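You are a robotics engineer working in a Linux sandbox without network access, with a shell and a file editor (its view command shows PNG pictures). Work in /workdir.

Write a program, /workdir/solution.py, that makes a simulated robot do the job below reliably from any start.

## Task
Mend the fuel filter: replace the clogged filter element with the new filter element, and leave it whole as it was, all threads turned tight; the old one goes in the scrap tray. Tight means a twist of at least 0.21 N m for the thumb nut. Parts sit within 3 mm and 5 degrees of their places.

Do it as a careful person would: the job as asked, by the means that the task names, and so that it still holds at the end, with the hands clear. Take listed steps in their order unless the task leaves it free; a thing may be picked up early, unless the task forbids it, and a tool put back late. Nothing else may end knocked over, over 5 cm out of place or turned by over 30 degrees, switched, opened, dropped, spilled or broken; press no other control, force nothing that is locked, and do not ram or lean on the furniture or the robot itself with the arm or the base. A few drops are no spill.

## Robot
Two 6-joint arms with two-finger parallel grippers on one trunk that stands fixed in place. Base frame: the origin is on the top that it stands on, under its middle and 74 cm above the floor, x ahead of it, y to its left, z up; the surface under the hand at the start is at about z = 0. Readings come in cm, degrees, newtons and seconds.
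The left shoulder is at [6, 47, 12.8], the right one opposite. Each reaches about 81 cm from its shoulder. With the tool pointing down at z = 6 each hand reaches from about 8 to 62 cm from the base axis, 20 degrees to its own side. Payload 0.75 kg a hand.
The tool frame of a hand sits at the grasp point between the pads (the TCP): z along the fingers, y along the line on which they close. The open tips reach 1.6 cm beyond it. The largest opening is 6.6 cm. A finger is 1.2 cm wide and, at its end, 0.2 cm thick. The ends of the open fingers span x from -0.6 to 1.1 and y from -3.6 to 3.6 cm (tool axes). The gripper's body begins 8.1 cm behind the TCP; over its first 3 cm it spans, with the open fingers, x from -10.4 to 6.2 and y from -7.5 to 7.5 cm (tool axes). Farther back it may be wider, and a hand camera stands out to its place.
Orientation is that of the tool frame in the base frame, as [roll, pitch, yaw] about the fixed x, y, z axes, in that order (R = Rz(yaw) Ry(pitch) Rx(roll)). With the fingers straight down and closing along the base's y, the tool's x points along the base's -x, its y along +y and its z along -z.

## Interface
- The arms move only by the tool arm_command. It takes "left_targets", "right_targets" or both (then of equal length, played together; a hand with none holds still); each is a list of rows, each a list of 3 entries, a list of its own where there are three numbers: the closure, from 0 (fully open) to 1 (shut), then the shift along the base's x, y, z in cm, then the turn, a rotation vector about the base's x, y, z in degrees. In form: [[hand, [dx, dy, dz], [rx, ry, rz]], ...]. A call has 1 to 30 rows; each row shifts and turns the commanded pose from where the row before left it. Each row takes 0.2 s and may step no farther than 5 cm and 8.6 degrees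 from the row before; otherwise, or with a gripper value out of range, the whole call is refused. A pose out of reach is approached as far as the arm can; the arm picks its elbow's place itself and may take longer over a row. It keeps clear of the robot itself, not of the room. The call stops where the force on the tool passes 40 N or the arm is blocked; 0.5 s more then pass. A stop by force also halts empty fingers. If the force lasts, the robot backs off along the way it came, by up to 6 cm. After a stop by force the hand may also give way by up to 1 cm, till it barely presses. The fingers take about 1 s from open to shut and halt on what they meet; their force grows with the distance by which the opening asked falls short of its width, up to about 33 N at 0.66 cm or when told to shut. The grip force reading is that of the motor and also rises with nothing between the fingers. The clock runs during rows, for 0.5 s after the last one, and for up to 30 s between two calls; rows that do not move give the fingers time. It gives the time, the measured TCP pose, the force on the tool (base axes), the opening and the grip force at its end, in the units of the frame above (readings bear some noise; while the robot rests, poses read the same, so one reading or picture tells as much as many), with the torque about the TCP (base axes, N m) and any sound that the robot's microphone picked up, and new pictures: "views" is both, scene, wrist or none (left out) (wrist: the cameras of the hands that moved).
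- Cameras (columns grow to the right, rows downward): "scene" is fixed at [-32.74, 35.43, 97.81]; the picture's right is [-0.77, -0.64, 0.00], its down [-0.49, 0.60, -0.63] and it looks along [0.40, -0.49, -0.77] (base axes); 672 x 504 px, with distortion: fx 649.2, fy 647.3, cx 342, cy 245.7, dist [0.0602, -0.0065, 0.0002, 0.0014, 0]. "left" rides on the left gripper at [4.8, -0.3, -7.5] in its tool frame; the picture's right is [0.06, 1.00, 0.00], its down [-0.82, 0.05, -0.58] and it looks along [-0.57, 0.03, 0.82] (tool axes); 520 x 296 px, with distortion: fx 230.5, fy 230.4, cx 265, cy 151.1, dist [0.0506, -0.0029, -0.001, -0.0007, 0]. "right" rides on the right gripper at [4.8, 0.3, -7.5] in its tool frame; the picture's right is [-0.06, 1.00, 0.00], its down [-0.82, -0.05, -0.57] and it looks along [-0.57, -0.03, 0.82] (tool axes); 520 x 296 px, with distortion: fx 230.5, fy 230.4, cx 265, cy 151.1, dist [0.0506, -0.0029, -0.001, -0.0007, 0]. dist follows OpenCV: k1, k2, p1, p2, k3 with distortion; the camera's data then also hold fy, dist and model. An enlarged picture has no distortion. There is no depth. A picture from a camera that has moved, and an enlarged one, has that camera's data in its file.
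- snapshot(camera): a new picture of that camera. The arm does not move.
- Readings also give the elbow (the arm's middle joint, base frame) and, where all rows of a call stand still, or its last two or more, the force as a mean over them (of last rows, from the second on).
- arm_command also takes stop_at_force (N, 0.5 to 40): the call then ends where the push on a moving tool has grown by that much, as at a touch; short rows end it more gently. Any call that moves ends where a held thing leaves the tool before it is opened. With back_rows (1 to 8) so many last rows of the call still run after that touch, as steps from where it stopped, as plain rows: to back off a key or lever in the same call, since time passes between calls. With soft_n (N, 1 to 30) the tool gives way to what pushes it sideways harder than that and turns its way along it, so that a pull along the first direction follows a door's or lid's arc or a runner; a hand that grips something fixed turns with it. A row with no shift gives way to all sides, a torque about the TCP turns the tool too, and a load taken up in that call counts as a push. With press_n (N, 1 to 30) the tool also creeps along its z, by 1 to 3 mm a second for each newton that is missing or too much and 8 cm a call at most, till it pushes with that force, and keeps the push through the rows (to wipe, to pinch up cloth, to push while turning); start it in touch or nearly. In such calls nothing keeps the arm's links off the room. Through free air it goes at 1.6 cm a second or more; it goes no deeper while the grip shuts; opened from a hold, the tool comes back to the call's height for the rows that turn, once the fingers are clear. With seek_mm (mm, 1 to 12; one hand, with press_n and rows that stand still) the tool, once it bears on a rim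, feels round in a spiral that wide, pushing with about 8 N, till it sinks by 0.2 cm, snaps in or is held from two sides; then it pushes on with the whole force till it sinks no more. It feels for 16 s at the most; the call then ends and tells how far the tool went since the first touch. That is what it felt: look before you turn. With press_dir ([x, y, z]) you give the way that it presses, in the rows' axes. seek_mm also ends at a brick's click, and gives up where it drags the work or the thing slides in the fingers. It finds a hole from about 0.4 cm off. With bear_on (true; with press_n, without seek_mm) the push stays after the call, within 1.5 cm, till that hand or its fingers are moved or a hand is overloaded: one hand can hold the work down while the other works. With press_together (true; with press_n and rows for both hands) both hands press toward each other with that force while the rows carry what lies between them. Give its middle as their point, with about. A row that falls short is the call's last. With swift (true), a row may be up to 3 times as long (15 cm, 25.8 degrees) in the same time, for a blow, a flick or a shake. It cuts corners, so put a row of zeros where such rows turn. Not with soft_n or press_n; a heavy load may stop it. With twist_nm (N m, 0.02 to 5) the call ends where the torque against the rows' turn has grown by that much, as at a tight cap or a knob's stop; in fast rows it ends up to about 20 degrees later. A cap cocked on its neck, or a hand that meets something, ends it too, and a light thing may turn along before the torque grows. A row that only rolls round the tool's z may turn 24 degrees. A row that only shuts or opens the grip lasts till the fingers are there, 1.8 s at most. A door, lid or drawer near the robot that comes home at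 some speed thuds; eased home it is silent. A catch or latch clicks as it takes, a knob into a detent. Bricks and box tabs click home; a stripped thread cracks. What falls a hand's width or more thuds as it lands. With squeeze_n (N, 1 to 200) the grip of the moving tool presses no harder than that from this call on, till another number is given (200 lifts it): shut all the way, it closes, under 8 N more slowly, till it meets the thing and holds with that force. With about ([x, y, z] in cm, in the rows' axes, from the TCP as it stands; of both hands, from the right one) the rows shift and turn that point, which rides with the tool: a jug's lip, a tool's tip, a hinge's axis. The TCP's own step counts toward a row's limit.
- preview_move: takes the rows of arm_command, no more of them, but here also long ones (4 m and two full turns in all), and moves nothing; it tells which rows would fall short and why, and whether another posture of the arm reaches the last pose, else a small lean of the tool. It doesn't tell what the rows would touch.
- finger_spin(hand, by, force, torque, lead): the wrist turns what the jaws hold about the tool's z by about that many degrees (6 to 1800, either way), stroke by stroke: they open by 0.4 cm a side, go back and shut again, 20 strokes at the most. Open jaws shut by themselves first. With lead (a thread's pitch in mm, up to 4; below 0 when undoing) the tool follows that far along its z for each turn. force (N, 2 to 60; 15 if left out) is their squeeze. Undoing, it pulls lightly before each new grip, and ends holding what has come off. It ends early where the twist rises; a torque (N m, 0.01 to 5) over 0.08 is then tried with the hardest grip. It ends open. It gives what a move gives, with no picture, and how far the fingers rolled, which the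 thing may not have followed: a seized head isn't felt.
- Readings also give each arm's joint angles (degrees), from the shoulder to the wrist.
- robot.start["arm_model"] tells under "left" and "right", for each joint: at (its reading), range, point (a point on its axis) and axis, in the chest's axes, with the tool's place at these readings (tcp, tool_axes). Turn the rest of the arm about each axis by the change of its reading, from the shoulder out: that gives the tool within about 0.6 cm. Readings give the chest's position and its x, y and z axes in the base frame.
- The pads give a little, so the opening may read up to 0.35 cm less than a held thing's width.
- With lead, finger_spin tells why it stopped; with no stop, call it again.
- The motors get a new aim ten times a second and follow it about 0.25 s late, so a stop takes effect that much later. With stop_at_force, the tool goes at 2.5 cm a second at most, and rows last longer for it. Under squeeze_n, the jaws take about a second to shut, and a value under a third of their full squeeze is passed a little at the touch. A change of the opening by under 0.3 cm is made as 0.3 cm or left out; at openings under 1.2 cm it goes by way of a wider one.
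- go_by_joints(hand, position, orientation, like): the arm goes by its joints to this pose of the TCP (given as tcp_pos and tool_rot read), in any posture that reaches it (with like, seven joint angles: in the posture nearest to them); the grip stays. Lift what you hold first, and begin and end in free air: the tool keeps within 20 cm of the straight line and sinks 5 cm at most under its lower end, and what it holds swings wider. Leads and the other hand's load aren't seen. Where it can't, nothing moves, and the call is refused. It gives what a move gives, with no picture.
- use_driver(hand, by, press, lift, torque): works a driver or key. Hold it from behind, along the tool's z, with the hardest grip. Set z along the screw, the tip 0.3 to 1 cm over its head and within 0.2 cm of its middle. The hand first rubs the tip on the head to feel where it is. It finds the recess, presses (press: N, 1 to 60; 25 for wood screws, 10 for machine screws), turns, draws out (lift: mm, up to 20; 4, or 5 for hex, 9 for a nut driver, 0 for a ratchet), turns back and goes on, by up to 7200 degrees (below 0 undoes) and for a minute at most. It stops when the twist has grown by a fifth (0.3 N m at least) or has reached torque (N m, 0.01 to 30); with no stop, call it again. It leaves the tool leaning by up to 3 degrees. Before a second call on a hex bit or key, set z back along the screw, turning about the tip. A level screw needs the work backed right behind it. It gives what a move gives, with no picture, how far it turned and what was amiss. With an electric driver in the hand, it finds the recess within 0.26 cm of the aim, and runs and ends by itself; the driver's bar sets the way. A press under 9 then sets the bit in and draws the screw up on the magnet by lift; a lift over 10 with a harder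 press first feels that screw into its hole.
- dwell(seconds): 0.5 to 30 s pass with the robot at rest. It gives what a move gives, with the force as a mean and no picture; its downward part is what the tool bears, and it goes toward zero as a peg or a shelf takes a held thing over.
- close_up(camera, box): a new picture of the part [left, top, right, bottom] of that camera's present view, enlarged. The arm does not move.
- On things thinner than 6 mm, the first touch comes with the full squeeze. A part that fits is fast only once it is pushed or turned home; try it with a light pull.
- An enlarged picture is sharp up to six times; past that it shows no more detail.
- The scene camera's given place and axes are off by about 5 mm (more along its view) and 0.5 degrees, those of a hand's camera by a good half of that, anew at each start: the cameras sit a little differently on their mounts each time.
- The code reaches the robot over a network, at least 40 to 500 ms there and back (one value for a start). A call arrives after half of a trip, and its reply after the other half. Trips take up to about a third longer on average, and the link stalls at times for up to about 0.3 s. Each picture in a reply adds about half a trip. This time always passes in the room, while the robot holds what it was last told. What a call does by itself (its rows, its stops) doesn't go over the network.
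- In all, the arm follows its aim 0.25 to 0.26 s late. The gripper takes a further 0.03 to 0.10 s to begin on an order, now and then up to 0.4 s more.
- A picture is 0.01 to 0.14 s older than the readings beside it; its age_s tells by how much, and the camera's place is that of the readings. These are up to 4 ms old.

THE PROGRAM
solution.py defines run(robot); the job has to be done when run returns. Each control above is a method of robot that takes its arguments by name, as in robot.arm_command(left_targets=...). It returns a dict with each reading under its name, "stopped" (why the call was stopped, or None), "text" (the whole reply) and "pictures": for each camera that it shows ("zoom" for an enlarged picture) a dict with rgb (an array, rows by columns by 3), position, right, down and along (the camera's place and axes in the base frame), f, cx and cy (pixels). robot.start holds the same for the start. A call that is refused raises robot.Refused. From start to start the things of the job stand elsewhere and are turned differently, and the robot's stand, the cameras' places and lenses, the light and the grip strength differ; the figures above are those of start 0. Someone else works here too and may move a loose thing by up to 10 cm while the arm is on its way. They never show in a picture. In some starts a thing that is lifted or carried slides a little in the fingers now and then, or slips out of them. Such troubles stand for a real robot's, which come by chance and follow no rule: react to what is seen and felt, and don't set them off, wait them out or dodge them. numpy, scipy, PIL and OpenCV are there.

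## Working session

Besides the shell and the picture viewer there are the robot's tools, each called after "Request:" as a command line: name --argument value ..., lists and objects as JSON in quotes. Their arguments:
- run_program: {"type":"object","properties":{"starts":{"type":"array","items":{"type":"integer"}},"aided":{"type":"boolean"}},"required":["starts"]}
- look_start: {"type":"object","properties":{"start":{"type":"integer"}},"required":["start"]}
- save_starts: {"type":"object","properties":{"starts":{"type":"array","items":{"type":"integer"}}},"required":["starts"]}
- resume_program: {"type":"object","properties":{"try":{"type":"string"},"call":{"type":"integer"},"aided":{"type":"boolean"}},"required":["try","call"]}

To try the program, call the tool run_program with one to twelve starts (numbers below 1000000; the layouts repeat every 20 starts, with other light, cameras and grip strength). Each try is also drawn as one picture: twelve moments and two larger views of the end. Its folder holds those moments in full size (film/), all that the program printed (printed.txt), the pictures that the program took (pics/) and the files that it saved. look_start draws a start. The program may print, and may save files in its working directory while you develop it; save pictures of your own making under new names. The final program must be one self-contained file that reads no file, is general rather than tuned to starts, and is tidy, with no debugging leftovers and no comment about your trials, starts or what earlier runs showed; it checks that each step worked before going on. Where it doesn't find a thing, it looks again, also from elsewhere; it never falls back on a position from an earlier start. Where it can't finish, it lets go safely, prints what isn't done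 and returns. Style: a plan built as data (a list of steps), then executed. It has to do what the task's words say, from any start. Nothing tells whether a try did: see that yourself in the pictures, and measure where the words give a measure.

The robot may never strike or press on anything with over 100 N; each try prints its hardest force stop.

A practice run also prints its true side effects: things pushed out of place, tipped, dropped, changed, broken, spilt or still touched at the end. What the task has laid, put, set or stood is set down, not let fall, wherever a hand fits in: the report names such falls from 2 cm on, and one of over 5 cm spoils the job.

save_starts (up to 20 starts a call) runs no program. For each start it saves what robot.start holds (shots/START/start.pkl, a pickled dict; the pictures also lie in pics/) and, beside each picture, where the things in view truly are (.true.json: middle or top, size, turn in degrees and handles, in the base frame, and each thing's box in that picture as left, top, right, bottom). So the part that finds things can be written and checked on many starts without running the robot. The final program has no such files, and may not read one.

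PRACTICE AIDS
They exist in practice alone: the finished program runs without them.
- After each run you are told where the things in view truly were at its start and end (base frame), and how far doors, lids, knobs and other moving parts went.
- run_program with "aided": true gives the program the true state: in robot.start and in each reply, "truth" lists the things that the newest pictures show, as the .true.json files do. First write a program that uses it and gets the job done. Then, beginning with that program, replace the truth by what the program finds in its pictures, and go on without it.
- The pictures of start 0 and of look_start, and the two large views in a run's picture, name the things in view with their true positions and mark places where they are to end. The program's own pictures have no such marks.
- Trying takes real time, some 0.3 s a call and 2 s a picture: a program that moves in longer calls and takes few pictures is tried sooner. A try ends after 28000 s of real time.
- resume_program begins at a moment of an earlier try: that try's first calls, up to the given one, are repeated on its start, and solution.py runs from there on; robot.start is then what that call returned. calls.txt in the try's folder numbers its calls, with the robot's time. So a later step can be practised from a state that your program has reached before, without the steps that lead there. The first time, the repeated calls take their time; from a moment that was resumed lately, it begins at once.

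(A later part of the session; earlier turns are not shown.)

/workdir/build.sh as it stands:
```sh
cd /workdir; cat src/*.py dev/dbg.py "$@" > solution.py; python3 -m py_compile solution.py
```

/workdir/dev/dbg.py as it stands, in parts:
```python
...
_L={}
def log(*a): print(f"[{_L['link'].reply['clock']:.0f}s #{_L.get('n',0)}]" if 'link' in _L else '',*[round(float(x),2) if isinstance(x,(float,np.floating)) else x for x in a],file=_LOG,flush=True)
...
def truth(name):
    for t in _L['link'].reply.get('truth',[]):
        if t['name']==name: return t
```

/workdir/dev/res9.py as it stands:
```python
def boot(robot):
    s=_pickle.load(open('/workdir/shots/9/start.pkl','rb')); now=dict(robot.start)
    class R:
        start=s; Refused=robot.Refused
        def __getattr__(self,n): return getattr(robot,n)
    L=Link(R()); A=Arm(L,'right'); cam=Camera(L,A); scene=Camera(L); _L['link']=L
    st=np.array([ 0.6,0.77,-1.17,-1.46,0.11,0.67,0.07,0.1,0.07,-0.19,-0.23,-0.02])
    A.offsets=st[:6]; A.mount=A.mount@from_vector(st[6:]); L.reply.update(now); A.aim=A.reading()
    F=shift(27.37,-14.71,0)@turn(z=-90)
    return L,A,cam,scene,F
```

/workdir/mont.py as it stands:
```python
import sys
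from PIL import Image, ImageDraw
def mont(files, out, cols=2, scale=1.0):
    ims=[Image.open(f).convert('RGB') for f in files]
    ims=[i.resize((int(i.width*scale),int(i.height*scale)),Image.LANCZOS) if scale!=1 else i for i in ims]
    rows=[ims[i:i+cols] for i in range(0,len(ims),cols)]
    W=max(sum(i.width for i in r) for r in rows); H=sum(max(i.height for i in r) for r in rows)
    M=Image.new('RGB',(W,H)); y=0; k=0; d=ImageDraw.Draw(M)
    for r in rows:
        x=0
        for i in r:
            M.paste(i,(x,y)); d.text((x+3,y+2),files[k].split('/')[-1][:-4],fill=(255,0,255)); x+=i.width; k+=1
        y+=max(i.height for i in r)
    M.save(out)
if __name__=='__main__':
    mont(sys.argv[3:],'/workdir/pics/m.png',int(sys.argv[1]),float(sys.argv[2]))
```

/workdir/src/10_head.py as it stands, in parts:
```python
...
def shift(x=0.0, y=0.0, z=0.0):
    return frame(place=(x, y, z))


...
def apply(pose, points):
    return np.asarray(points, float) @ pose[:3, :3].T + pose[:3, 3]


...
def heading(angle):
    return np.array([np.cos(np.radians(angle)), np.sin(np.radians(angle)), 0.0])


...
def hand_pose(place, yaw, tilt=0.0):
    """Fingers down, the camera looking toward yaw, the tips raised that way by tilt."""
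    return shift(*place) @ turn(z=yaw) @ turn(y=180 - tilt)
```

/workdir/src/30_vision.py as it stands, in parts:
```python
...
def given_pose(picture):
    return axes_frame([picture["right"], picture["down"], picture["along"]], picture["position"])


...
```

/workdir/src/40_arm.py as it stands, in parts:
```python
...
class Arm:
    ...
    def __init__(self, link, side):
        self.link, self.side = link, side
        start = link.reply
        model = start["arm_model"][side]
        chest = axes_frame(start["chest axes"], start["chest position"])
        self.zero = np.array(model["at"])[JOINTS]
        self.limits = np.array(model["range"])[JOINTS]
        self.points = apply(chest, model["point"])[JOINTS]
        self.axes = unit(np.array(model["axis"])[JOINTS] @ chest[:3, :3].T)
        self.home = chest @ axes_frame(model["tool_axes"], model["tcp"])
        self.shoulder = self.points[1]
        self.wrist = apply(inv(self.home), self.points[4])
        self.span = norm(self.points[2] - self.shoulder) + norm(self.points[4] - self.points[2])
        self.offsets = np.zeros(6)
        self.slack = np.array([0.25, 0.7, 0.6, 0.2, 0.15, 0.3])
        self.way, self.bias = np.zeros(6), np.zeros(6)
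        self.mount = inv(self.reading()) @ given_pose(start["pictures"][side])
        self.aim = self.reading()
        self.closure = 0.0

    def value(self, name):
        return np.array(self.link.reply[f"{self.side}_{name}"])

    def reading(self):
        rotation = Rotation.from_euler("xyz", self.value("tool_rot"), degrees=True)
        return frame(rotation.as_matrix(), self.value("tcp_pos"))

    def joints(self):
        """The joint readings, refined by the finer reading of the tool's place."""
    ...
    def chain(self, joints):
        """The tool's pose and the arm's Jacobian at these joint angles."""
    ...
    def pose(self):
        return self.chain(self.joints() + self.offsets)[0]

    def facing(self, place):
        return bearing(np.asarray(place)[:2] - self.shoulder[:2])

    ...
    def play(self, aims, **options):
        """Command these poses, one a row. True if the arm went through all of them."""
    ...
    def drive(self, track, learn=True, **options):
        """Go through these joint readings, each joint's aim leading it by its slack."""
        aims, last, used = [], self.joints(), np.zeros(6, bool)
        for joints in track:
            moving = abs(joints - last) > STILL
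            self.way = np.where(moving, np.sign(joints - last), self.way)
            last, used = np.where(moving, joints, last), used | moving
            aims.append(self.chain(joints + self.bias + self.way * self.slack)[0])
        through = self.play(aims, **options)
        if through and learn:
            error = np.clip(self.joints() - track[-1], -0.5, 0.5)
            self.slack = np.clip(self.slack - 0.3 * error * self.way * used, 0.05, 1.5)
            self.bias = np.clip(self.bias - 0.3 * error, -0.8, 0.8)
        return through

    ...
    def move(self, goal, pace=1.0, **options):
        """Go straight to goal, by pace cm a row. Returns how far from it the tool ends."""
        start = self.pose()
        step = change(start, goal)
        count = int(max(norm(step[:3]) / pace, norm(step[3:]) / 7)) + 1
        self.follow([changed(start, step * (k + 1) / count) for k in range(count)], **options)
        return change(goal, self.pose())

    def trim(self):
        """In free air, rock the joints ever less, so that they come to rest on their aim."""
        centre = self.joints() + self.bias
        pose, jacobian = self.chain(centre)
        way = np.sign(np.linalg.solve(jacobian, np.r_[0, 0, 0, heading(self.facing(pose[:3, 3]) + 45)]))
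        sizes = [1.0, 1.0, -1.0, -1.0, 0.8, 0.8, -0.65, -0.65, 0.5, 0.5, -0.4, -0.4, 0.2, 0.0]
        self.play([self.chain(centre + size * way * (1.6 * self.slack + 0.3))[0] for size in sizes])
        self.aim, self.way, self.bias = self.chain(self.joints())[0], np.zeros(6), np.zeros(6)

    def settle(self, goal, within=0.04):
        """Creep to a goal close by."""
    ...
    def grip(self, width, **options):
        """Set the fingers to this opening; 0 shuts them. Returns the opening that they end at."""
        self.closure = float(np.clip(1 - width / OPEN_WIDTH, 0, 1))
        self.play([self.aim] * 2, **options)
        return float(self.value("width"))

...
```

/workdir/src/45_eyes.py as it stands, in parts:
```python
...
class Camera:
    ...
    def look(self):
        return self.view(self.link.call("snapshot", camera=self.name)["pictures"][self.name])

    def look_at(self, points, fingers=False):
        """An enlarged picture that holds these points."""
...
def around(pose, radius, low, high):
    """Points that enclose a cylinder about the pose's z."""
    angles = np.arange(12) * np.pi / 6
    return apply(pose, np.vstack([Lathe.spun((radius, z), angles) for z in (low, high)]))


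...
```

```bash
cd /workdir && for D in $(ls -d runs/* | tail -2); do cut -c1-200 $D/log.txt; done
```

```text
[0s #0] right [ 27.98 -41.81  32.4 ] [ 13.22 -21.7   93.25   0.02 109.43  13.1 ] [ 0.01 -0.14 -1.31 -0.01  0.52  0.11]
[5s #2] right 25 30 0 0 [-0.12  0.19  1.64 -0.03 -0.61 -0.08] [-0.12 -0.06 -0.92 -0.    1.2   0.  ] 1.22
[10s #4] right 35 20 0 0 [-0.06  0.89  1.13 -0.1  -0.67  0.05] [-0.13 -0.07 -1.13 -0.1   1.3  -0.1 ] 1.35
[12s #5] STOPPED arm_command stopped in row 4 (right hand): the force on the tool passed its limit at 50 N (the readings are from after the stop); the commanded pose is now the measured one
[13s #6] STOPPED arm_command stopped in row 2 (right hand): the force on the tool passed its limit at 46 N (the readings are from after the stop); the commanded pose is now the measured one
[13s #6] right 45 20 0 0 [-0.07 -4.05  7.3  -0.12  1.16 -0.36] [-3.48 -0.09 -0.65 -0.11  4.4   0.3 ] 4.41
[14s #7] STOPPED arm_command stopped in row 2 (right hand): the force on the tool passed its limit at 48 N (the readings are from after the stop); the commanded pose is now the measured one
[15s #8] STOPPED arm_command stopped in row 2 (right hand): the force on the tool passed its limit at 59 N (the readings are from after the stop); the commanded pose is now the measured one
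[15s #8] right 52 15 0 0 [  0.06 -20.05  23.17  -0.43   3.31  -0.16] [-10.84  -0.1    4.76  -0.41   6.4    0.22] 6.43
[16s #9] STOPPED arm_command stopped in row 3 (right hand): the force on the tool passed its limit at 54 N (the readings are from after the stop); the commanded pose is now the measured one
[17s #10] STOPPED arm_command stopped in row 3 (right hand): the force on the tool passed its limit at 62 N (the readings are from after the stop); the commanded pose is now the measured one
[17s #10] right 52 8 0 0 [ -0.05 -21.44  12.13  -0.34  15.66  -0.76] [-10.83  -0.15  11.77  -0.34   6.4    0.72] 6.35
[22s #12] right 40 8 0 0 [-0.02 -0.36  0.75 -0.03 -0.47 -0.18] [-0.24 -0.02 -0.11  0.   -0.1   0.2 ] -0.07
[30s #14] right 40 8 120 0 [-0.58  0.97 -0.84  1.44  2.14 -1.3 ] [-0.35  0.06 -0.26  1.39  2.19  0.12] 2.26
[41s #17] right 40 8 -120 0 [ 0.42  1.08 -1.21 -1.53  2.23  1.02] [-0.18 -0.2  -0.17 -1.44  2.1  -0.02] 2.1
[49s #19] right 28 8 0 0 [-0.02 -1.04  0.47 -0.13  0.15 -0.05] [-0.26 -0.05  0.29 -0.1  -0.4   0.1 ] -0.42
[54s #21] right 22 15 0 0 [-0.09 -0.99 -0.02  0.01  0.25 -0.02] [-0.12 -0.03  0.39 -0.   -0.8  -0.1 ] -0.76
[58s #23] STOPPED arm_command stopped in row 3 (right hand): the force on the tool passed its limit at 40 N (the readings are from after the stop); the commanded pose is now the measured one
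[58s #23] right 50 15 0 30 [-0.13 -0.65  1.29  0.29  0.4  -1.55] [-0.74 -0.04 -0.37 -0.45  0.99  1.15] 1.04
[59s #24] STOPPED arm_command stopped in row 2 (right hand): the force on the tool passed its limit at 54 N (the readings are from after the stop); the commanded pose is now the measured one
[60s #25] STOPPED arm_command stopped in row 2 (right hand): the force on the tool passed its limit at 52 N (the readings are from after the stop); the commanded pose is now the measured one
[60s #25] right 57 12 0 30 [ -0.13 -15.2   16.82  -0.01   0.44  -1.53] [-7.96 -0.11  2.73 -0.73  2.09  1.21] 2.06
[0s #0] right [ 33.06 -36.99  32.93] [ 20.26  -9.84  81.34   0.06 109.49  20.12] [ 0.03 -0.16 -1.26 -0.05  0.47  0.14]
[5s #2] right 25 30 0 0 [-0.01  0.11  1.25  0.01 -0.67  0.07] [-0.03  0.   -0.69  0.    0.7  -0.1 ] 0.69
[11s #4] right 35 20 0 0 [-0.07  0.62  1.13  0.01 -0.43 -0.26] [-0.24 -0.04 -0.96 -0.    1.3   0.2 ] 1.31
[17s #6] right 45 20 0 0 [-0.07  1.02  1.45 -0.1  -0.81 -0.46] [-0.12 -0.09 -1.56 -0.11  1.7   0.4 ] 1.67
[18s #7] STOPPED arm_command stopped in row 3 (right hand): the force on the tool passed its limit at 53 N (the readings are from after the stop); the commanded pose is now the measured one
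[19s #8] STOPPED arm_command stopped in row 2 (right hand): the force on the tool passed its limit at 54 N (the readings are from after the stop); the commanded pose is now the measured one
[19s #8] right 52 15 0 0 [  0.17 -10.56  11.69  -0.61   1.65  -0.16] [-5.22 -0.07  3.11 -0.61  2.7   0.31] 2.78
[20s #9] STOPPED arm_command stopped in row 3 (right hand): the force on the tool passed its limit at 46 N (the readings are from after the stop); the commanded pose is now the measured one
[21s #10] STOPPED arm_command stopped in row 3 (right hand): the force on the tool passed its limit at 53 N (the readings are from after the stop); the commanded pose is now the measured one
[21s #10] right 52 8 0 0 [  0.29 -12.25   1.54  -1.3   12.61  -0.06] [-5.05 -0.22  9.9  -1.3   1.9   0.32] 1.9
[23s #11] STOPPED arm_command stopped in row 5 (right hand): the force on the tool passed its limit at 53 N (the readings are from after the stop); the commanded pose is now the measured one
[24s #12] STOPPED arm_command stopped in row 3 (right hand): the force on the tool passed its limit at 47 N (the readings are from after the stop); the commanded pose is now the measured one
[24s #12] right 40 8 0 0 [-0.73 -4.   -9.09  0.66  3.46 -0.76] [ 3.52 -0.34  7.6   0.48 -9.7  -0.16] -9.63
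[27s #13] STOPPED arm_command stopped in row 10 (right hand): the force on the tool passed its limit at 49 N (the readings are from after the stop); the commanded pose is now the measured one
[33s #14] right 40 8 120 0 [-0.62  0.33 -0.25  1.14  0.85 -1.  ] [-0.18 -0.07 -0.11  1.06  0.96 -0.1 ] 0.93
[44s #17] right 40 8 -120 0 [-0.07  1.45 -1.83 -0.14  3.11  0.3 ] [-0.17 -0.09 -0.13 -0.14  2.74 -0.33] 2.73
[52s #19] right 28 8 0 0 [ 0.8  -0.51 -0.2  -1.32  1.06  1.95] [-0.2  -0.01  0.34 -1.2   0.31 -0.5 ] 0.35
[57s #21] right 22 15 0 0 [ 0.63  0.02 -0.54 -0.98  0.87  1.15] [-0.04 -0.09  0.27 -1.    0.3  -0.3 ] 0.35
[64s #23] right 50 15 0 30 [ 0.38  0.47 -0.09 -1.81  0.57  1.92] [-0.11 -0.1  -0.44 -0.78  0.9  -0.74] 0.95
[66s #24] STOPPED arm_command stopped in row 3 (right hand): the force on the tool passed its limit at 53 N (the readings are from after the stop); the commanded pose is now the measured one
[67s #25] STOPPED arm_command stopped in row 2 (right hand): the force on the tool passed its limit at 52 N (the readings are from after the stop); the commanded pose is now the measured one
[67s #25] right 57 12 0 30 [ 0.57 -5.28  6.17 -2.49  0.86  2.25] [-3.   -0.08  0.83 -1.31  1.7  -0.73] 1.75
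```

View /workdir/runs/016_start5/film.png

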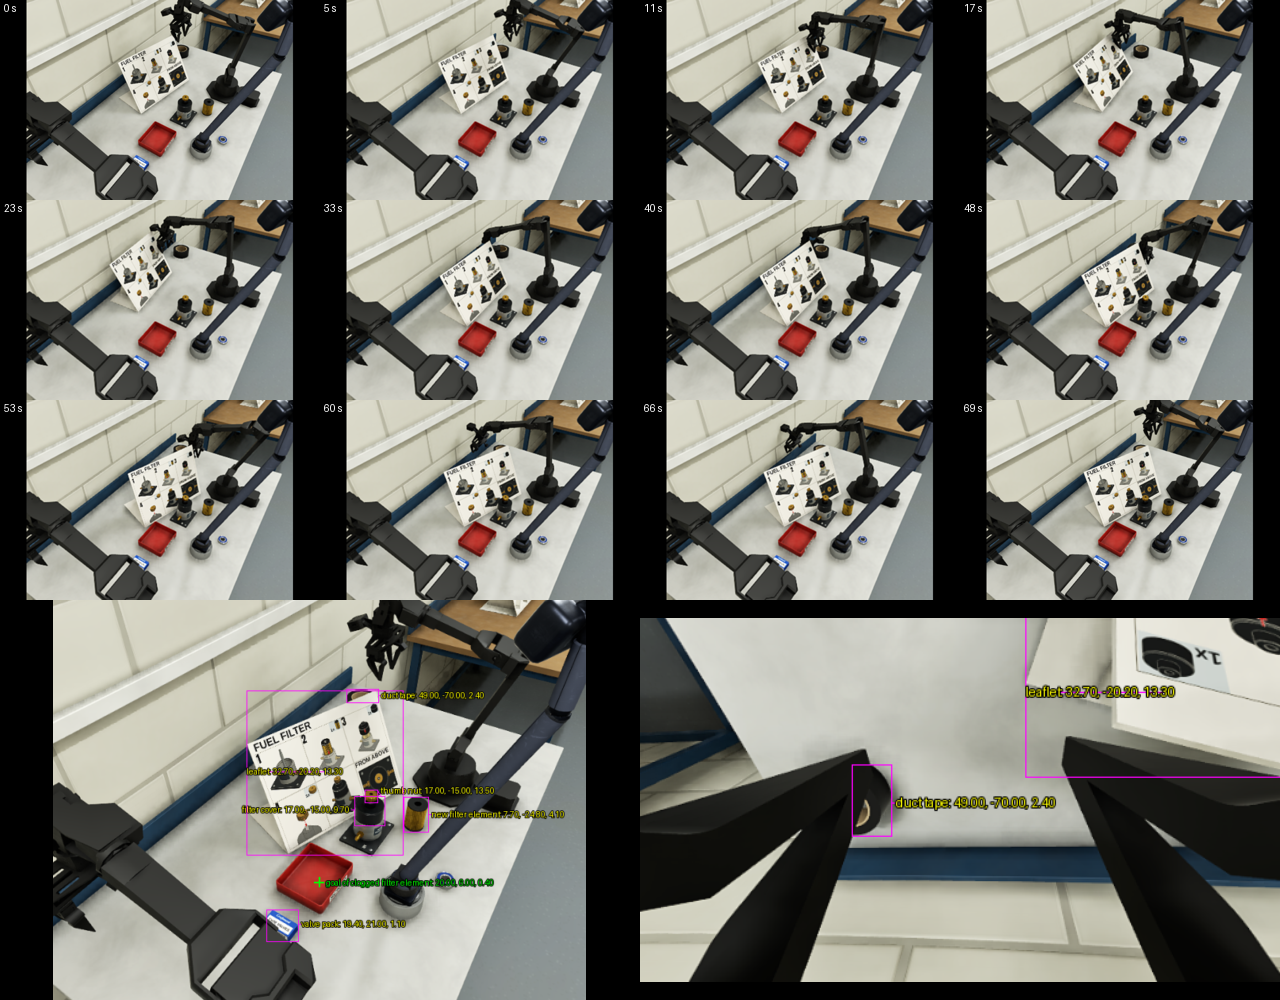

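```bash
cd /workdir && python3 - <<'E'
p='src/40_arm.py'
s=open(p).read()
s=s.replace('''        self.mount = inv(self.reading()) @ given_pose(start["pictures"][side])
        self.aim = self.reading()
''','''        self.mount = inv(self.reading()) @ given_pose(link.robot.start["pictures"][side])
        self.aim = self.holding(self.joints())
''')
s=s.replace('''    def facing(self, place):''','''    def holding(self, joints):
        """The command under which the arm, sagging at shoulder and elbow, rests at these readings."""
        reach = norm(apply(self.chain(joints)[0], self.wrist)[:2] - self.shoulder[:2])
        return self.chain(joints - np.array([0, 0.034 * reach - 0.55, 0.7, 0, 0, 0]))[0]

    def facing(self, place):''')
s=s.replace('''                self.aim = self.reading()
                return False''','''                self.aim = self.holding(self.joints())
                return False''')
s=s.replace('''            self.aim = self.reading()
        return self.joints()[5] - before''','''            self.aim = self.holding(self.joints())
        return self.joints()[5] - before''')
s=s.replace("aims.append(self.chain(joints + self.bias + self.way * self.slack)[0])","aims.append(self.holding(joints + self.bias + self.way * self.slack))")
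s=s.replace("self.play([self.chain(centre + size * way * (1.6 * self.slack + 0.3))[0] for size in sizes])","self.play([self.holding(centre + size * way * (1.6 * self.slack + 0.3)) for size in sizes])")
s=s.replace("self.aim, self.way, self.bias = self.chain(self.joints())[0], np.zeros(6), np.zeros(6)","self.aim, self.way, self.bias = self.holding(self.joints()), np.zeros(6), np.zeros(6)")
open(p,'w').write(s)
E
sed -i 's/A.aim=A.reading()/A.aim=A.holding(A.joints())/' dev/res9.py
cat > dev/exp5.py <<'E'
def run(robot):
    L,A,cam,scene,F=boot(robot); y=A.facing(F[:3,3]); A.closure=1.0
    def at(z,back=0,dy=0): return hand_pose(F[:3,3]-back*heading(y+dy)+(0,0,z),y+dy)
    def on(p,z): return hand_pose((*p,z),A.facing(p))
    def rep(tag): log(tag,A.pose()[:3,3],'z',np.degrees(A.pose()[:2,2]),A.value('contact_force'),A.value('moment'),A.value('width'),A.value('grip_force'))
    def tr(P,*names,lo=0,hi=15):
        scene.look_at(around(P,5,lo,hi))
        for n in names: log('   ',truth(n))
    def lower(p,z0,z1):
        for z in np.arange(z0,z1-.01,-.3): A.move(on(p,z),.3,learn=False); rep(f'down {z:.1f}')
    A.trim(); rep('trim'); A.move(at(22,0,90),2,learn=False); A.move(at(22),2,learn=False); rep('moved'); A.trim(); rep('trim')
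    A.move(at(20,3),1); A.play([A.aim]*2); cam.look_at(around(F,4,9,14)); cam.look_at(around(A.pose(),3,0,3),fingers=True); tr(F,'thumb nut',lo=10,hi=20)
    N=(30,-28); A.move(on(N,22),3,learn=False); A.move(on(N,5),2,learn=False); A.move(on(N,4),.5); rep('over'); lower(N,3.5,1.7); tr(shift(*N),'thumb nut',hi=5)
    A.grip(6.6); rep('open'); A.move(on(N,8),1,learn=False); A.play([A.aim]*2); cam.look(); tr(shift(*N),'thumb nut',hi=5)
    A.move(on(N,20),3,learn=False); A.move(at(20),2,learn=False); A.trim(); A.move(at(14),.6); A.move(at(12.7),.3); A.settle(at(12.7)); rep('at neck')
    A.grip(0,squeeze_n=200); rep('shut')
    for z in (13.2,13.8,14.5,15.5,17,19,21,23): A.move(at(z),.3,learn=False); rep(f'up {z}')
    tr(F,'filter cover','clogged filter element',hi=22); cam.look(); 
    K=(27,-38); A.move(on(K,23),2,learn=False); A.move(on(K,9),2,learn=False); A.move(on(K,8),.5); lower(K,7.2,5.1); tr(shift(*K),'filter cover',hi=6)
    A.grip(6.6); A.move(on(K,12),1,learn=False); A.play([A.aim]*2); cam.look(); A.move(on(K,21),2,learn=False)
    for z,b,dy in ((20,6,0),(18,0,0),(17,5,-60)):
        A.move(at(z,b,dy),2,learn=False); A.play([A.aim]*2); cam.look_at(around(F,4.5,5,14))
    tr(F,'filter cover','clogged filter element',lo=4)
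    log(L.reply['truth'])
E
sh build.sh dev/res9.py dev/exp5.py
```

```text
(no output)
```

Request:
resume_program --try "014_start9" --call 85 --aided true

```text
start 9: the program ran to its end; ended at 237 s after 71 calls; force stops 0; side effects: none; picture: runs/017_start9/film.png
truly, at the start (base frame, cm): new filter element middle [16.3, -24.6, 4.1], turned 92.0 degrees; filter cover middle [27.0, -15.0, 9.7], turned -90.0 degrees; thumb nut middle [27.0, -15.0, 13.5], turned -90.0 degrees; scrap top [30.0, 6.0, 0.4], turned -90.0 degrees; leaflet middle [53.7, -14.4, 13.3], turned -93.0 degrees; valve pack middle [29.4, 21.0, 1.1], turned 180.0 degrees; ball bearing middle [3.4, -11.0, 0.7], turned -97.0 degrees
truly, at the end (base frame, cm): new filter element middle [16.3, -24.6, 4.1], turned 92.0 degrees; filter cover middle [26.6, -38.1, 2.9], turned -123.0 degrees; thumb nut middle [29.3, -28.4, 0.9], turned -7.0 degrees; clogged filter element middle [27.0, -15.0, 5.9], turned -90.0 degrees; scrap top [30.0, 6.0, 0.4], turned -90.0 degrees; ball bearing middle [3.4, -11.0, 0.7], turned -97.0 degrees; scrap tray middle [30.0, 6.0, 1.8], turned -90.0 degrees; leaflet middle [53.7, -14.4, 13.3], turned -93.0 degrees; valve pack middle [29.4, 21.0, 1.1], turned 180.0 degrees
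```

```bash
cd /workdir && D=$(ls -d runs/* | tail -1); cut -c1-200 $D/log.txt; python3 mont.py 4 0.75 $(ls $D/pics/*.png); tail -1 $D/calls.txt
```

```text
[146s #1] trim [ 27.45 -15.02  20.81] z [-3.98 -2.5 ] [ 0.   0.2 -1. ] [ 0.03 -0.04  0.06] 3.06 9.8
[152s #3] moved [ 27.34 -14.47  22.06] z [0.38 0.31] [-0.3 -0.9 -0.9] [-0.06 -0.01  0.03] 3.06 9.3
[155s #4] trim [ 27.14 -14.56  22.2 ] z [0.47 0.06] [-0.5 -2.3 -1.7] [ 0.   -0.04  0.01] 3.06 9.9
[157s #9]     {'name': 'thumb nut', 'centre': [25.1, -17.7, 18.2], 'size': [3.2, 3.2, 1.8], 'yaw': 11.0, 'tilt': 0, 'foot_top_z': [17.3, 19.1]}
[163s #12] over [ 30.05 -27.95   3.77] z [-0.03 -0.07] [-0.2  0.3 -0.2] [-0.04  0.03  0.04] 3.06 10.5
[164s #13] down 3.5 [ 30.08 -28.07   3.45] z [ 0.02 -0.03] [ 0.1  0.9 -0.1] [-0.03  0.07  0.05] 3.06 9.8
[164s #14] down 3.2 [ 30.08 -28.     3.09] z [0.08 0.02] [0.9 0.1 0.5] [0.01 0.03 0.02] 3.06 10.0
[165s #15] down 2.9 [ 30.11 -27.93   2.74] z [ 0.06 -0.02] [ 0.  -0.4  5.3] [-0.06  0.02  0.05] 3.06 9.7
[166s #16] down 2.6 [ 30.12 -27.91   2.67] z [0.23 0.13] [-0.3 -1.   8.7] [-0.01  0.1  -0.07] 3.09 10.2
[167s #17] down 2.3 [ 30.14 -27.9    2.56] z [0.26 0.13] [-0.8 -1.5 10. ] [-0.04  0.09 -0.01] 3.06 9.5
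[168s #18] down 2.0 [ 30.16 -27.86   2.31] z [0.41 0.28] [-1.1 -1.8  9.7] [-0.04  0.11  0.04] 3.09 10.2
[170s #19] down 1.7 [ 30.17 -27.86   2.08] z [0.57 0.38] [-0.5 -2.1 10.1] [-0.01  0.12  0.01] 3.09 9.9
[170s #20]     {'name': 'thumb nut', 'centre': [29.3, -28.4, 0.9], 'size': [3.2, 3.2, 1.8], 'yaw': -7.0, 'tilt': 0, 'foot_top_z': [0.0, 1.8]}
[172s #21] open [ 30.18 -27.84   2.05] z [0.6  0.41] [-0.4  0.   0.7] [-0.05  0.01  0.04] 6.57 0.0
[175s #25]     {'name': 'thumb nut', 'centre': [29.3, -28.4, 0.9], 'size': [3.2, 3.2, 1.8], 'yaw': -7.0, 'tilt': 0, 'foot_top_z': [0.0, 1.8]}
[189s #33] at neck [ 27.34 -14.73  12.69] z [ 0.02 -0.07] [ 0.  -1.5 -0.5] [-0.02  0.01 -0.04] 6.57 0.2
[191s #34] shut [ 27.35 -14.58  12.69] z [-0.05  0.36] [-0.8 -0.5  0. ] [-0.03 -0.09 -0.01] 3.12 32.9
[192s #35] up 13.2 [ 27.35 -14.69  13.03] z [0.17 0.34] [ 0.7  2.1 -4.1] [ 0.07 -0.05  0.05] 3.12 33.4
[193s #36] up 13.8 [ 27.38 -14.69  13.66] z [0.1  0.14] [ 0.1 -0.6 -3.2] [ 0.04 -0.02  0.02] 3.12 32.6
[194s #37] up 14.5 [ 27.38 -14.71  14.44] z [0.16 0.2 ] [ 0.3 -0.3 -2.7] [ 0.06 -0.05  0.02] 3.12 33.3
[196s #38] up 15.5 [ 27.3  -14.81  15.44] z [0.13 0.17] [-0.1 -0.1 -2.7] [ 0.01 -0.03  0.02] 3.12 32.7
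[198s #39] up 17 [ 27.32 -14.79  16.82] z [0.13 0.14] [-0.3  0.1 -1.2] [0.02 0.   0.06] 3.12 33.1
[200s #40] up 19 [ 27.22 -14.79  18.84] z [ 0.11 -0.1 ] [ 0.2 -0.1 -3. ] [ 0.03 -0.01 -0.04] 3.12 33.2
[202s #41] up 21 [ 27.4  -14.81  21.02] z [0.03 0.11] [-0.2  1.  -2.9] [ 0.02 -0.04 -0.05] 3.12 33.2
[204s #42] up 23 [ 27.3  -14.76  22.8 ] z [-0.4  -0.15] [-1.8 -2.9 -2.9] [ 0.03 -0.03 -0.01] 3.12 33.3
[204s #43]     {'name': 'filter cover', 'centre': [26.9, -15.1, 19.8], 'size': [7.4, 7.4, 5.8], 'yaw': -90.0, 'tilt': 1, 'foot_top_z': [16.8, 22.8]}
[204s #43]     {'name': 'clogged filter element', 'centre': [27.0, -15.0, 5.9], 'size': [5.4, 5.4, 8.2], 'yaw': -90.0, 'tilt': 0, 'foot_top_z': [1.8, 10.0]}
[212s #48] down 7.2 [ 27.03 -38.01   7.14] z [-0.29 -0.14] [0.8 0.  0. ] [-0.03  0.04  0.04] 3.12 32.8
[213s #49] down 6.9 [ 27.01 -38.     6.77] z [-0.35 -0.12] [ 0.8  0.9 -0.4] [-0.01  0.02  0.02] 3.12 33.3
[214s #50] down 6.6 [ 27.08 -37.97   6.43] z [-0.29 -0.09] [0.4 0.2 0.8] [-0.07  0.04  0.01] 3.12 32.6
[215s #51] down 6.3 [ 27.12 -37.89   6.43] z [-0.09  0.17] [ 0.8  0.4 -1.1] [-0.01  0.07  0.01] 3.12 32.9
[216s #52] down 6.0 [ 27.08 -38.06   6.01] z [-0.19 -0.2 ] [ 0.2 -0.2  2.4] [ 0.09  0.03 -0.02] 3.12 32.9
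[217s #53] down 5.7 [ 27.13 -38.05   5.93] z [-0.15 -0.22] [-2.2 -4.1 13.9] [-0.06  0.19  0.08] 3.12 33.5
[218s #54] down 5.4 [ 27.24 -37.97   5.85] z [0.29 0.04] [-4.1 -2.9 19.5] [-0.07  0.23  0.  ] 3.15 33.1
[219s #55] down 5.1 [ 27.34 -37.94   5.77] z [0.54 0.15] [-5.8 -5.1 28.7] [0.02 0.29 0.02] 3.12 32.9
[219s #56]     {'name': 'filter cover', 'centre': [26.6, -38.1, 2.9], 'size': [7.4, 7.4, 5.8], 'yaw': -123.0, 'tilt': 0, 'foot_top_z': [0.0, 5.8]}
[237s #71]     {'name': 'filter cover', 'centre': [26.6, -38.1, 2.9], 'size': [7.4, 7.4, 5.8], 'yaw': -123.0, 'tilt': 0, 'foot_top_z': [0.0, 5.8]}
[237s #71]     {'name': 'clogged filter element', 'centre': [27.0, -15.0, 5.9], 'size': [5.4, 5.4, 8.2], 'yaw': -90.0, 'tilt': 0, 'foot_top_z': [1.8, 10.0]}
[237s #71] [{'name': 'new filter element', 'centre': [16.3, -24.6, 4.1], 'size': [5.4, 5.4, 8.2], 'yaw': 92.0, 'tilt': 0, 'foot_top_z': [0.0, 8.2]}, {'name': 'filter cover', 'centre': [26.6, -38.1, 2.
156 237.4 s close_up
```

View /workdir/pics/m.png

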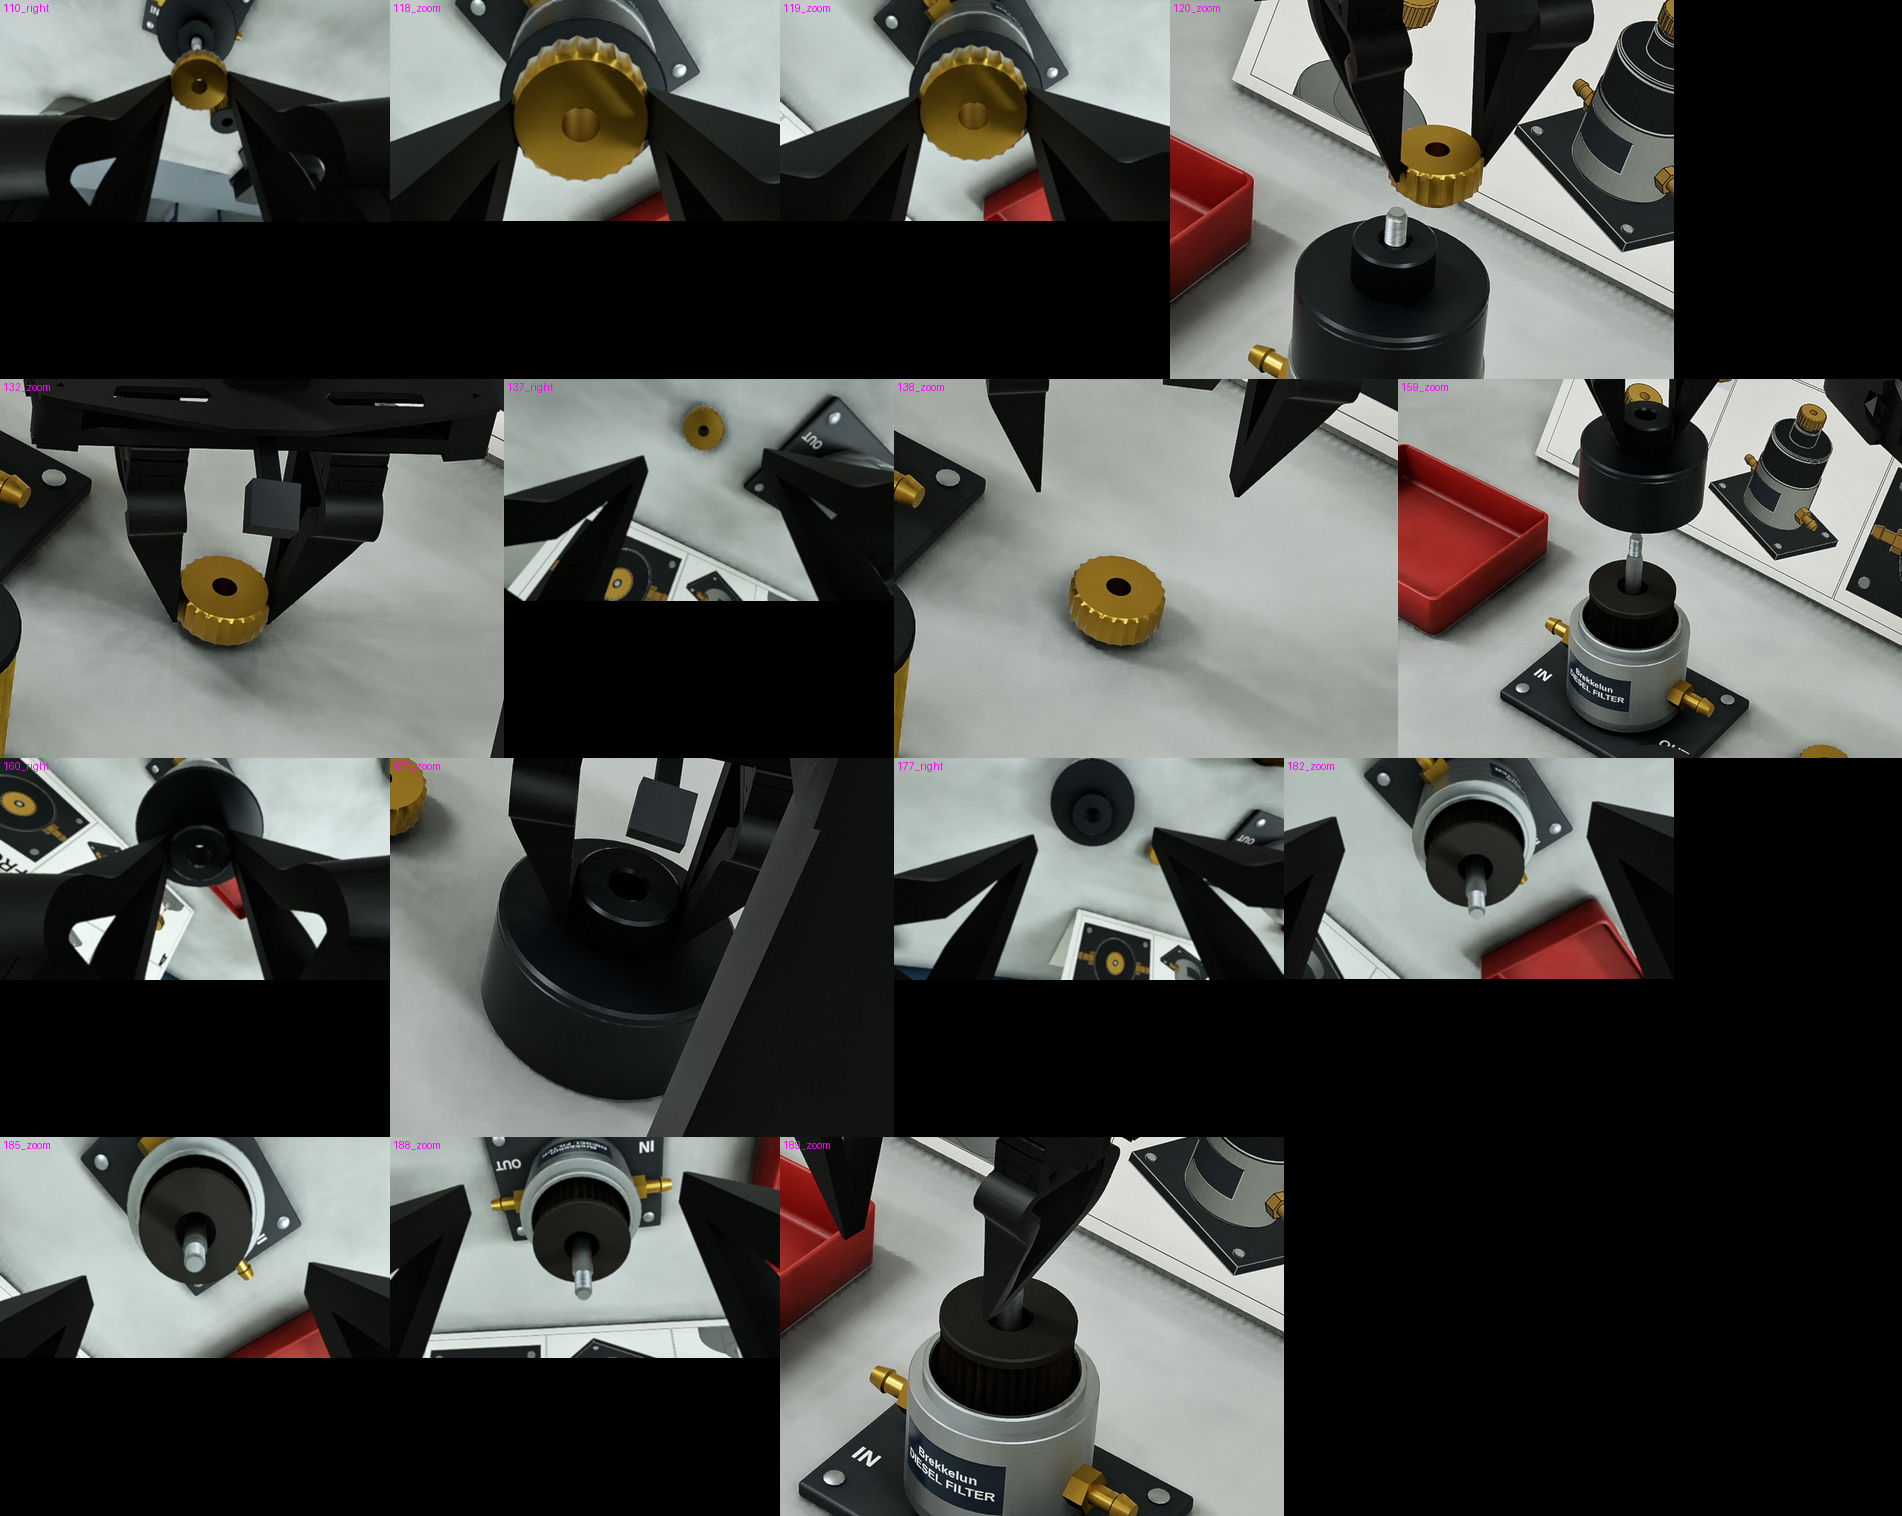

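```bash
cd /workdir && cat > dev/exp6.py <<'E'
def run(robot):
    L,A,cam,scene,F=boot(robot); y=A.facing(F[:3,3]); A.closure=0.0
    def at(z,back=0,dy=0,tilt=0): return hand_pose(F[:3,3]-back*heading(y+dy)+(0,0,z),y+dy,tilt)
    def on(p,z,tilt=0): return hand_pose((*p,z),A.facing(p),tilt)
    def rep(tag): log(tag,A.pose()[:3,3],'z',np.degrees(A.pose()[:2,2]),A.value('contact_force'),A.value('moment'),A.value('width'),A.value('grip_force'))
    def tr(P,*names,lo=0,hi=15):
        scene.look_at(around(P,5,lo,hi))
        for n in names: log('   ',truth(n))
    def lower(f,z0,z1,step=.3):
        for z in np.arange(z0,z1-.01,-step):
            A.move(f(z),.3,learn=False); rep(f'down {z:.1f}')
            if A.value('contact_force')[2]>6: break
    A.trim(); A.move(at(17,0,0,25),1,learn=False); A.move(at(12,0,0,25),.5); A.move(at(10.2,0,0,25),.3); A.settle(at(10.2,0,0,25)); rep('at old')
    A.grip(0,squeeze_n=20); rep('shut')
    for z in (10.7,11.4,13,17,21,24.5): A.move(at(z,0,0,25),.3,learn=False); rep(f'up {z}')
    tr(F,'clogged filter element',lo=0,hi=24); cam.look()
    T=(29,3); A.move(on(T,24.5,25),2,learn=False); A.move(on(T,11,25),2,learn=False); lower(lambda z:on(T,z,25),10,8); tr(shift(*T),'clogged filter element',hi=10)
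    A.grip(6.6); A.move(on(T,14,25),1,learn=False); A.move(on(T,22,10),2,learn=False); tr(shift(*T),'clogged filter element',hi=10)
    for z,b,dy in ((22,6,0),(18,-2,0),(17,5,-60),(14,6,0)):
        A.move(at(z,b,dy),2,learn=False); A.play([A.aim]*2); cam.look_at(around(F,4.5,3,14)); _pickle.dump(cam.pose(),open(f'cam{_L["n"]}.pkl','wb'))
    A.move(at(20,6),2,learn=False); E=(16.6,-24.3); A.move(on(E,20),2,learn=False); A.move(on(E,13),2,learn=False); A.play([A.aim]*2); cam.look()
    scene.look_at(around(F,4,5,14)); scene.look_at(around(F,2,11,14))
    A.move(on(E,9.5),.5); A.move(on(E,8.3),.3); A.settle(on(E,8.3)); A.grip(0,squeeze_n=200); rep('shut')
    A.move(on(E,24.5),1,learn=False); cam.look(); A.move(at(24.5),1,learn=False); A.trim(); A.move(at(23.5),.3); A.settle(at(23.5)); cam.look(); tr(F,'new filter element',lo=10,hi=24)
E
sh build.sh dev/res9.py dev/exp6.py
```

```text
(no output)
```

Request:
resume_program --try "017_start9" --call 156 --aided true

```text
start 9: the program ran to its end; ended at 329 s after 65 calls; force stops 0; side effects: ws element new is still touched; picture: runs/018_start9/film.png
truly, at the start (base frame, cm): new filter element middle [16.3, -24.6, 4.1], turned 92.0 degrees; filter cover middle [27.0, -15.0, 9.7], turned -90.0 degrees; thumb nut middle [27.0, -15.0, 13.5], turned -90.0 degrees; scrap top [30.0, 6.0, 0.4], turned -90.0 degrees; leaflet middle [53.7, -14.4, 13.3], turned -93.0 degrees; valve pack middle [29.4, 21.0, 1.1], turned 180.0 degrees; ball bearing middle [3.4, -11.0, 0.7], turned -97.0 degrees
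truly, at the end (base frame, cm): new filter element middle [26.9, -15.2, 18.9], turned 83.0 degrees; filter cover middle [26.6, -38.1, 2.9], turned -123.0 degrees; thumb nut middle [29.3, -28.4, 0.9], turned -7.0 degrees; clogged filter element middle [29.0, 3.0, 4.5], turned -80.0 degrees; leaflet middle [53.7, -14.4, 13.3], turned -93.0 degrees; scrap tray middle [30.0, 6.0, 1.8], turned -90.0 degrees; ball bearing middle [3.4, -11.0, 0.7], turned -97.0 degrees; valve pack middle [29.4, 21.0, 1.1], turned 180.0 degrees
```

```bash
cd /workdir && D=$(ls -d runs/* | tail -1); cut -c1-200 $D/log.txt; python3 mont.py 4 0.75 $(ls $D/pics/*.png | tail -14); tail -1 $D/calls.txt
```

```text
[250s #7] at old [ 27.21 -14.63  10.31] z [13.41 20.32] [ 1.3  2.6 -1.1] [0.04 0.01 0.05] 6.6 0.0
[253s #8] shut [ 27.18 -14.72  10.27] z [13.55 20.4 ] [ 1.8  0.8 -1.1] [ 0.07 -0.1  -0.01] 5.31 19.3
[254s #9] up 10.7 [ 27.32 -14.72  10.61] z [13.22 20.24] [-0.8  0.  -2.8] [ 0.   -0.01 -0.02] 5.31 20.4
[255s #10] up 11.4 [ 27.32 -14.68  11.2 ] z [13.43 19.83] [-1.1  0.7 -3.2] [0.05 0.14 0.03] 5.31 19.7
[257s #11] up 13 [ 27.39 -14.59  12.83] z [13.38 20.14] [ 0.6  0.5 -2.6] [ 0.05 -0.03 -0.03] 5.31 19.3
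[260s #12] up 17 [ 27.41 -14.66  16.94] z [13.48 20.08] [-0.7  0.1 -2.2] [ 0.03 -0.03 -0.01] 5.31 19.4
[264s #13] up 21 [ 27.42 -14.7   20.92] z [13.13 20.03] [ 1.   0.4 -2.3] [ 0.03 -0.03 -0.03] 5.31 19.5
[267s #14] up 24.5 [ 27.43 -14.64  24.49] z [13.28 20.12] [-0.1 -0.6 -3.3] [ 0.06  0.04 -0.02] 5.31 19.1
[267s #15]     {'name': 'clogged filter element', 'centre': [27.2, -14.8, 20.1], 'size': [5.4, 5.4, 8.2], 'yaw': -90.0, 'tilt': 1, 'foot_top_z': [16.0, 24.2]}
[273s #19] down 10.0 [29.2   3.01 10.25] z [10.22 21.82] [ 0.4  0.4 -0.2] [-0.02  0.01 -0.02] 5.31 19.5
[274s #20] down 9.7 [29.13  3.06  9.84] z [10.21 22.15] [ 0.2 -0.2  0. ] [-0.05 -0.01  0.04] 5.31 19.5
[275s #21] down 9.4 [29.04  3.06  9.53] z [10.13 22.24] [-0.6  0.9  0.1] [-0.07  0.05 -0.04] 5.31 20.1
[276s #22] down 9.1 [29.06  2.99  9.2 ] z [10.23 22.01] [ 0.8  0.9 -0.3] [0.   0.06 0.  ] 5.31 19.6
[277s #23] down 8.8 [29.06  3.03  8.95] z [10.23 21.96] [ 0.9 -0.8  0.4] [-0.05  0.02 -0.03] 5.31 19.5
[278s #24] down 8.5 [29.08  3.12  8.75] z [10.26 22.07] [ 0.  -0.4  1.7] [-0.08  0.1   0.  ] 5.31 19.5
[279s #25] down 8.2 [29.14  3.23  8.77] z [10.46 22.51] [0.4 0.1 6.2] [-0.06  0.17  0.04] 5.31 20.0
[279s #26]     {'name': 'clogged filter element', 'centre': [28.9, 3.0, 4.5], 'size': [5.4, 5.4, 8.2], 'yaw': -81.0, 'tilt': 1, 'foot_top_z': [0.4, 8.7]}
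[285s #30]     {'name': 'clogged filter element', 'centre': [29.0, 3.0, 4.5], 'size': [5.4, 5.4, 8.2], 'yaw': -80.0, 'tilt': 0, 'foot_top_z': [0.4, 8.6]}
[313s #55] shut [ 16.73 -24.03   8.64] z [-0.1   0.22] [-1.9 -1.4  0.7] [ 0.02 -0.03 -0.03] 5.28 33.3
[328s #65]     {'name': 'new filter element', 'centre': [26.9, -15.2, 18.9], 'size': [5.4, 5.4, 8.2], 'yaw': 83.0, 'tilt': 0, 'foot_top_z': [14.8, 23.0]}
221 328.4 s close_up
```

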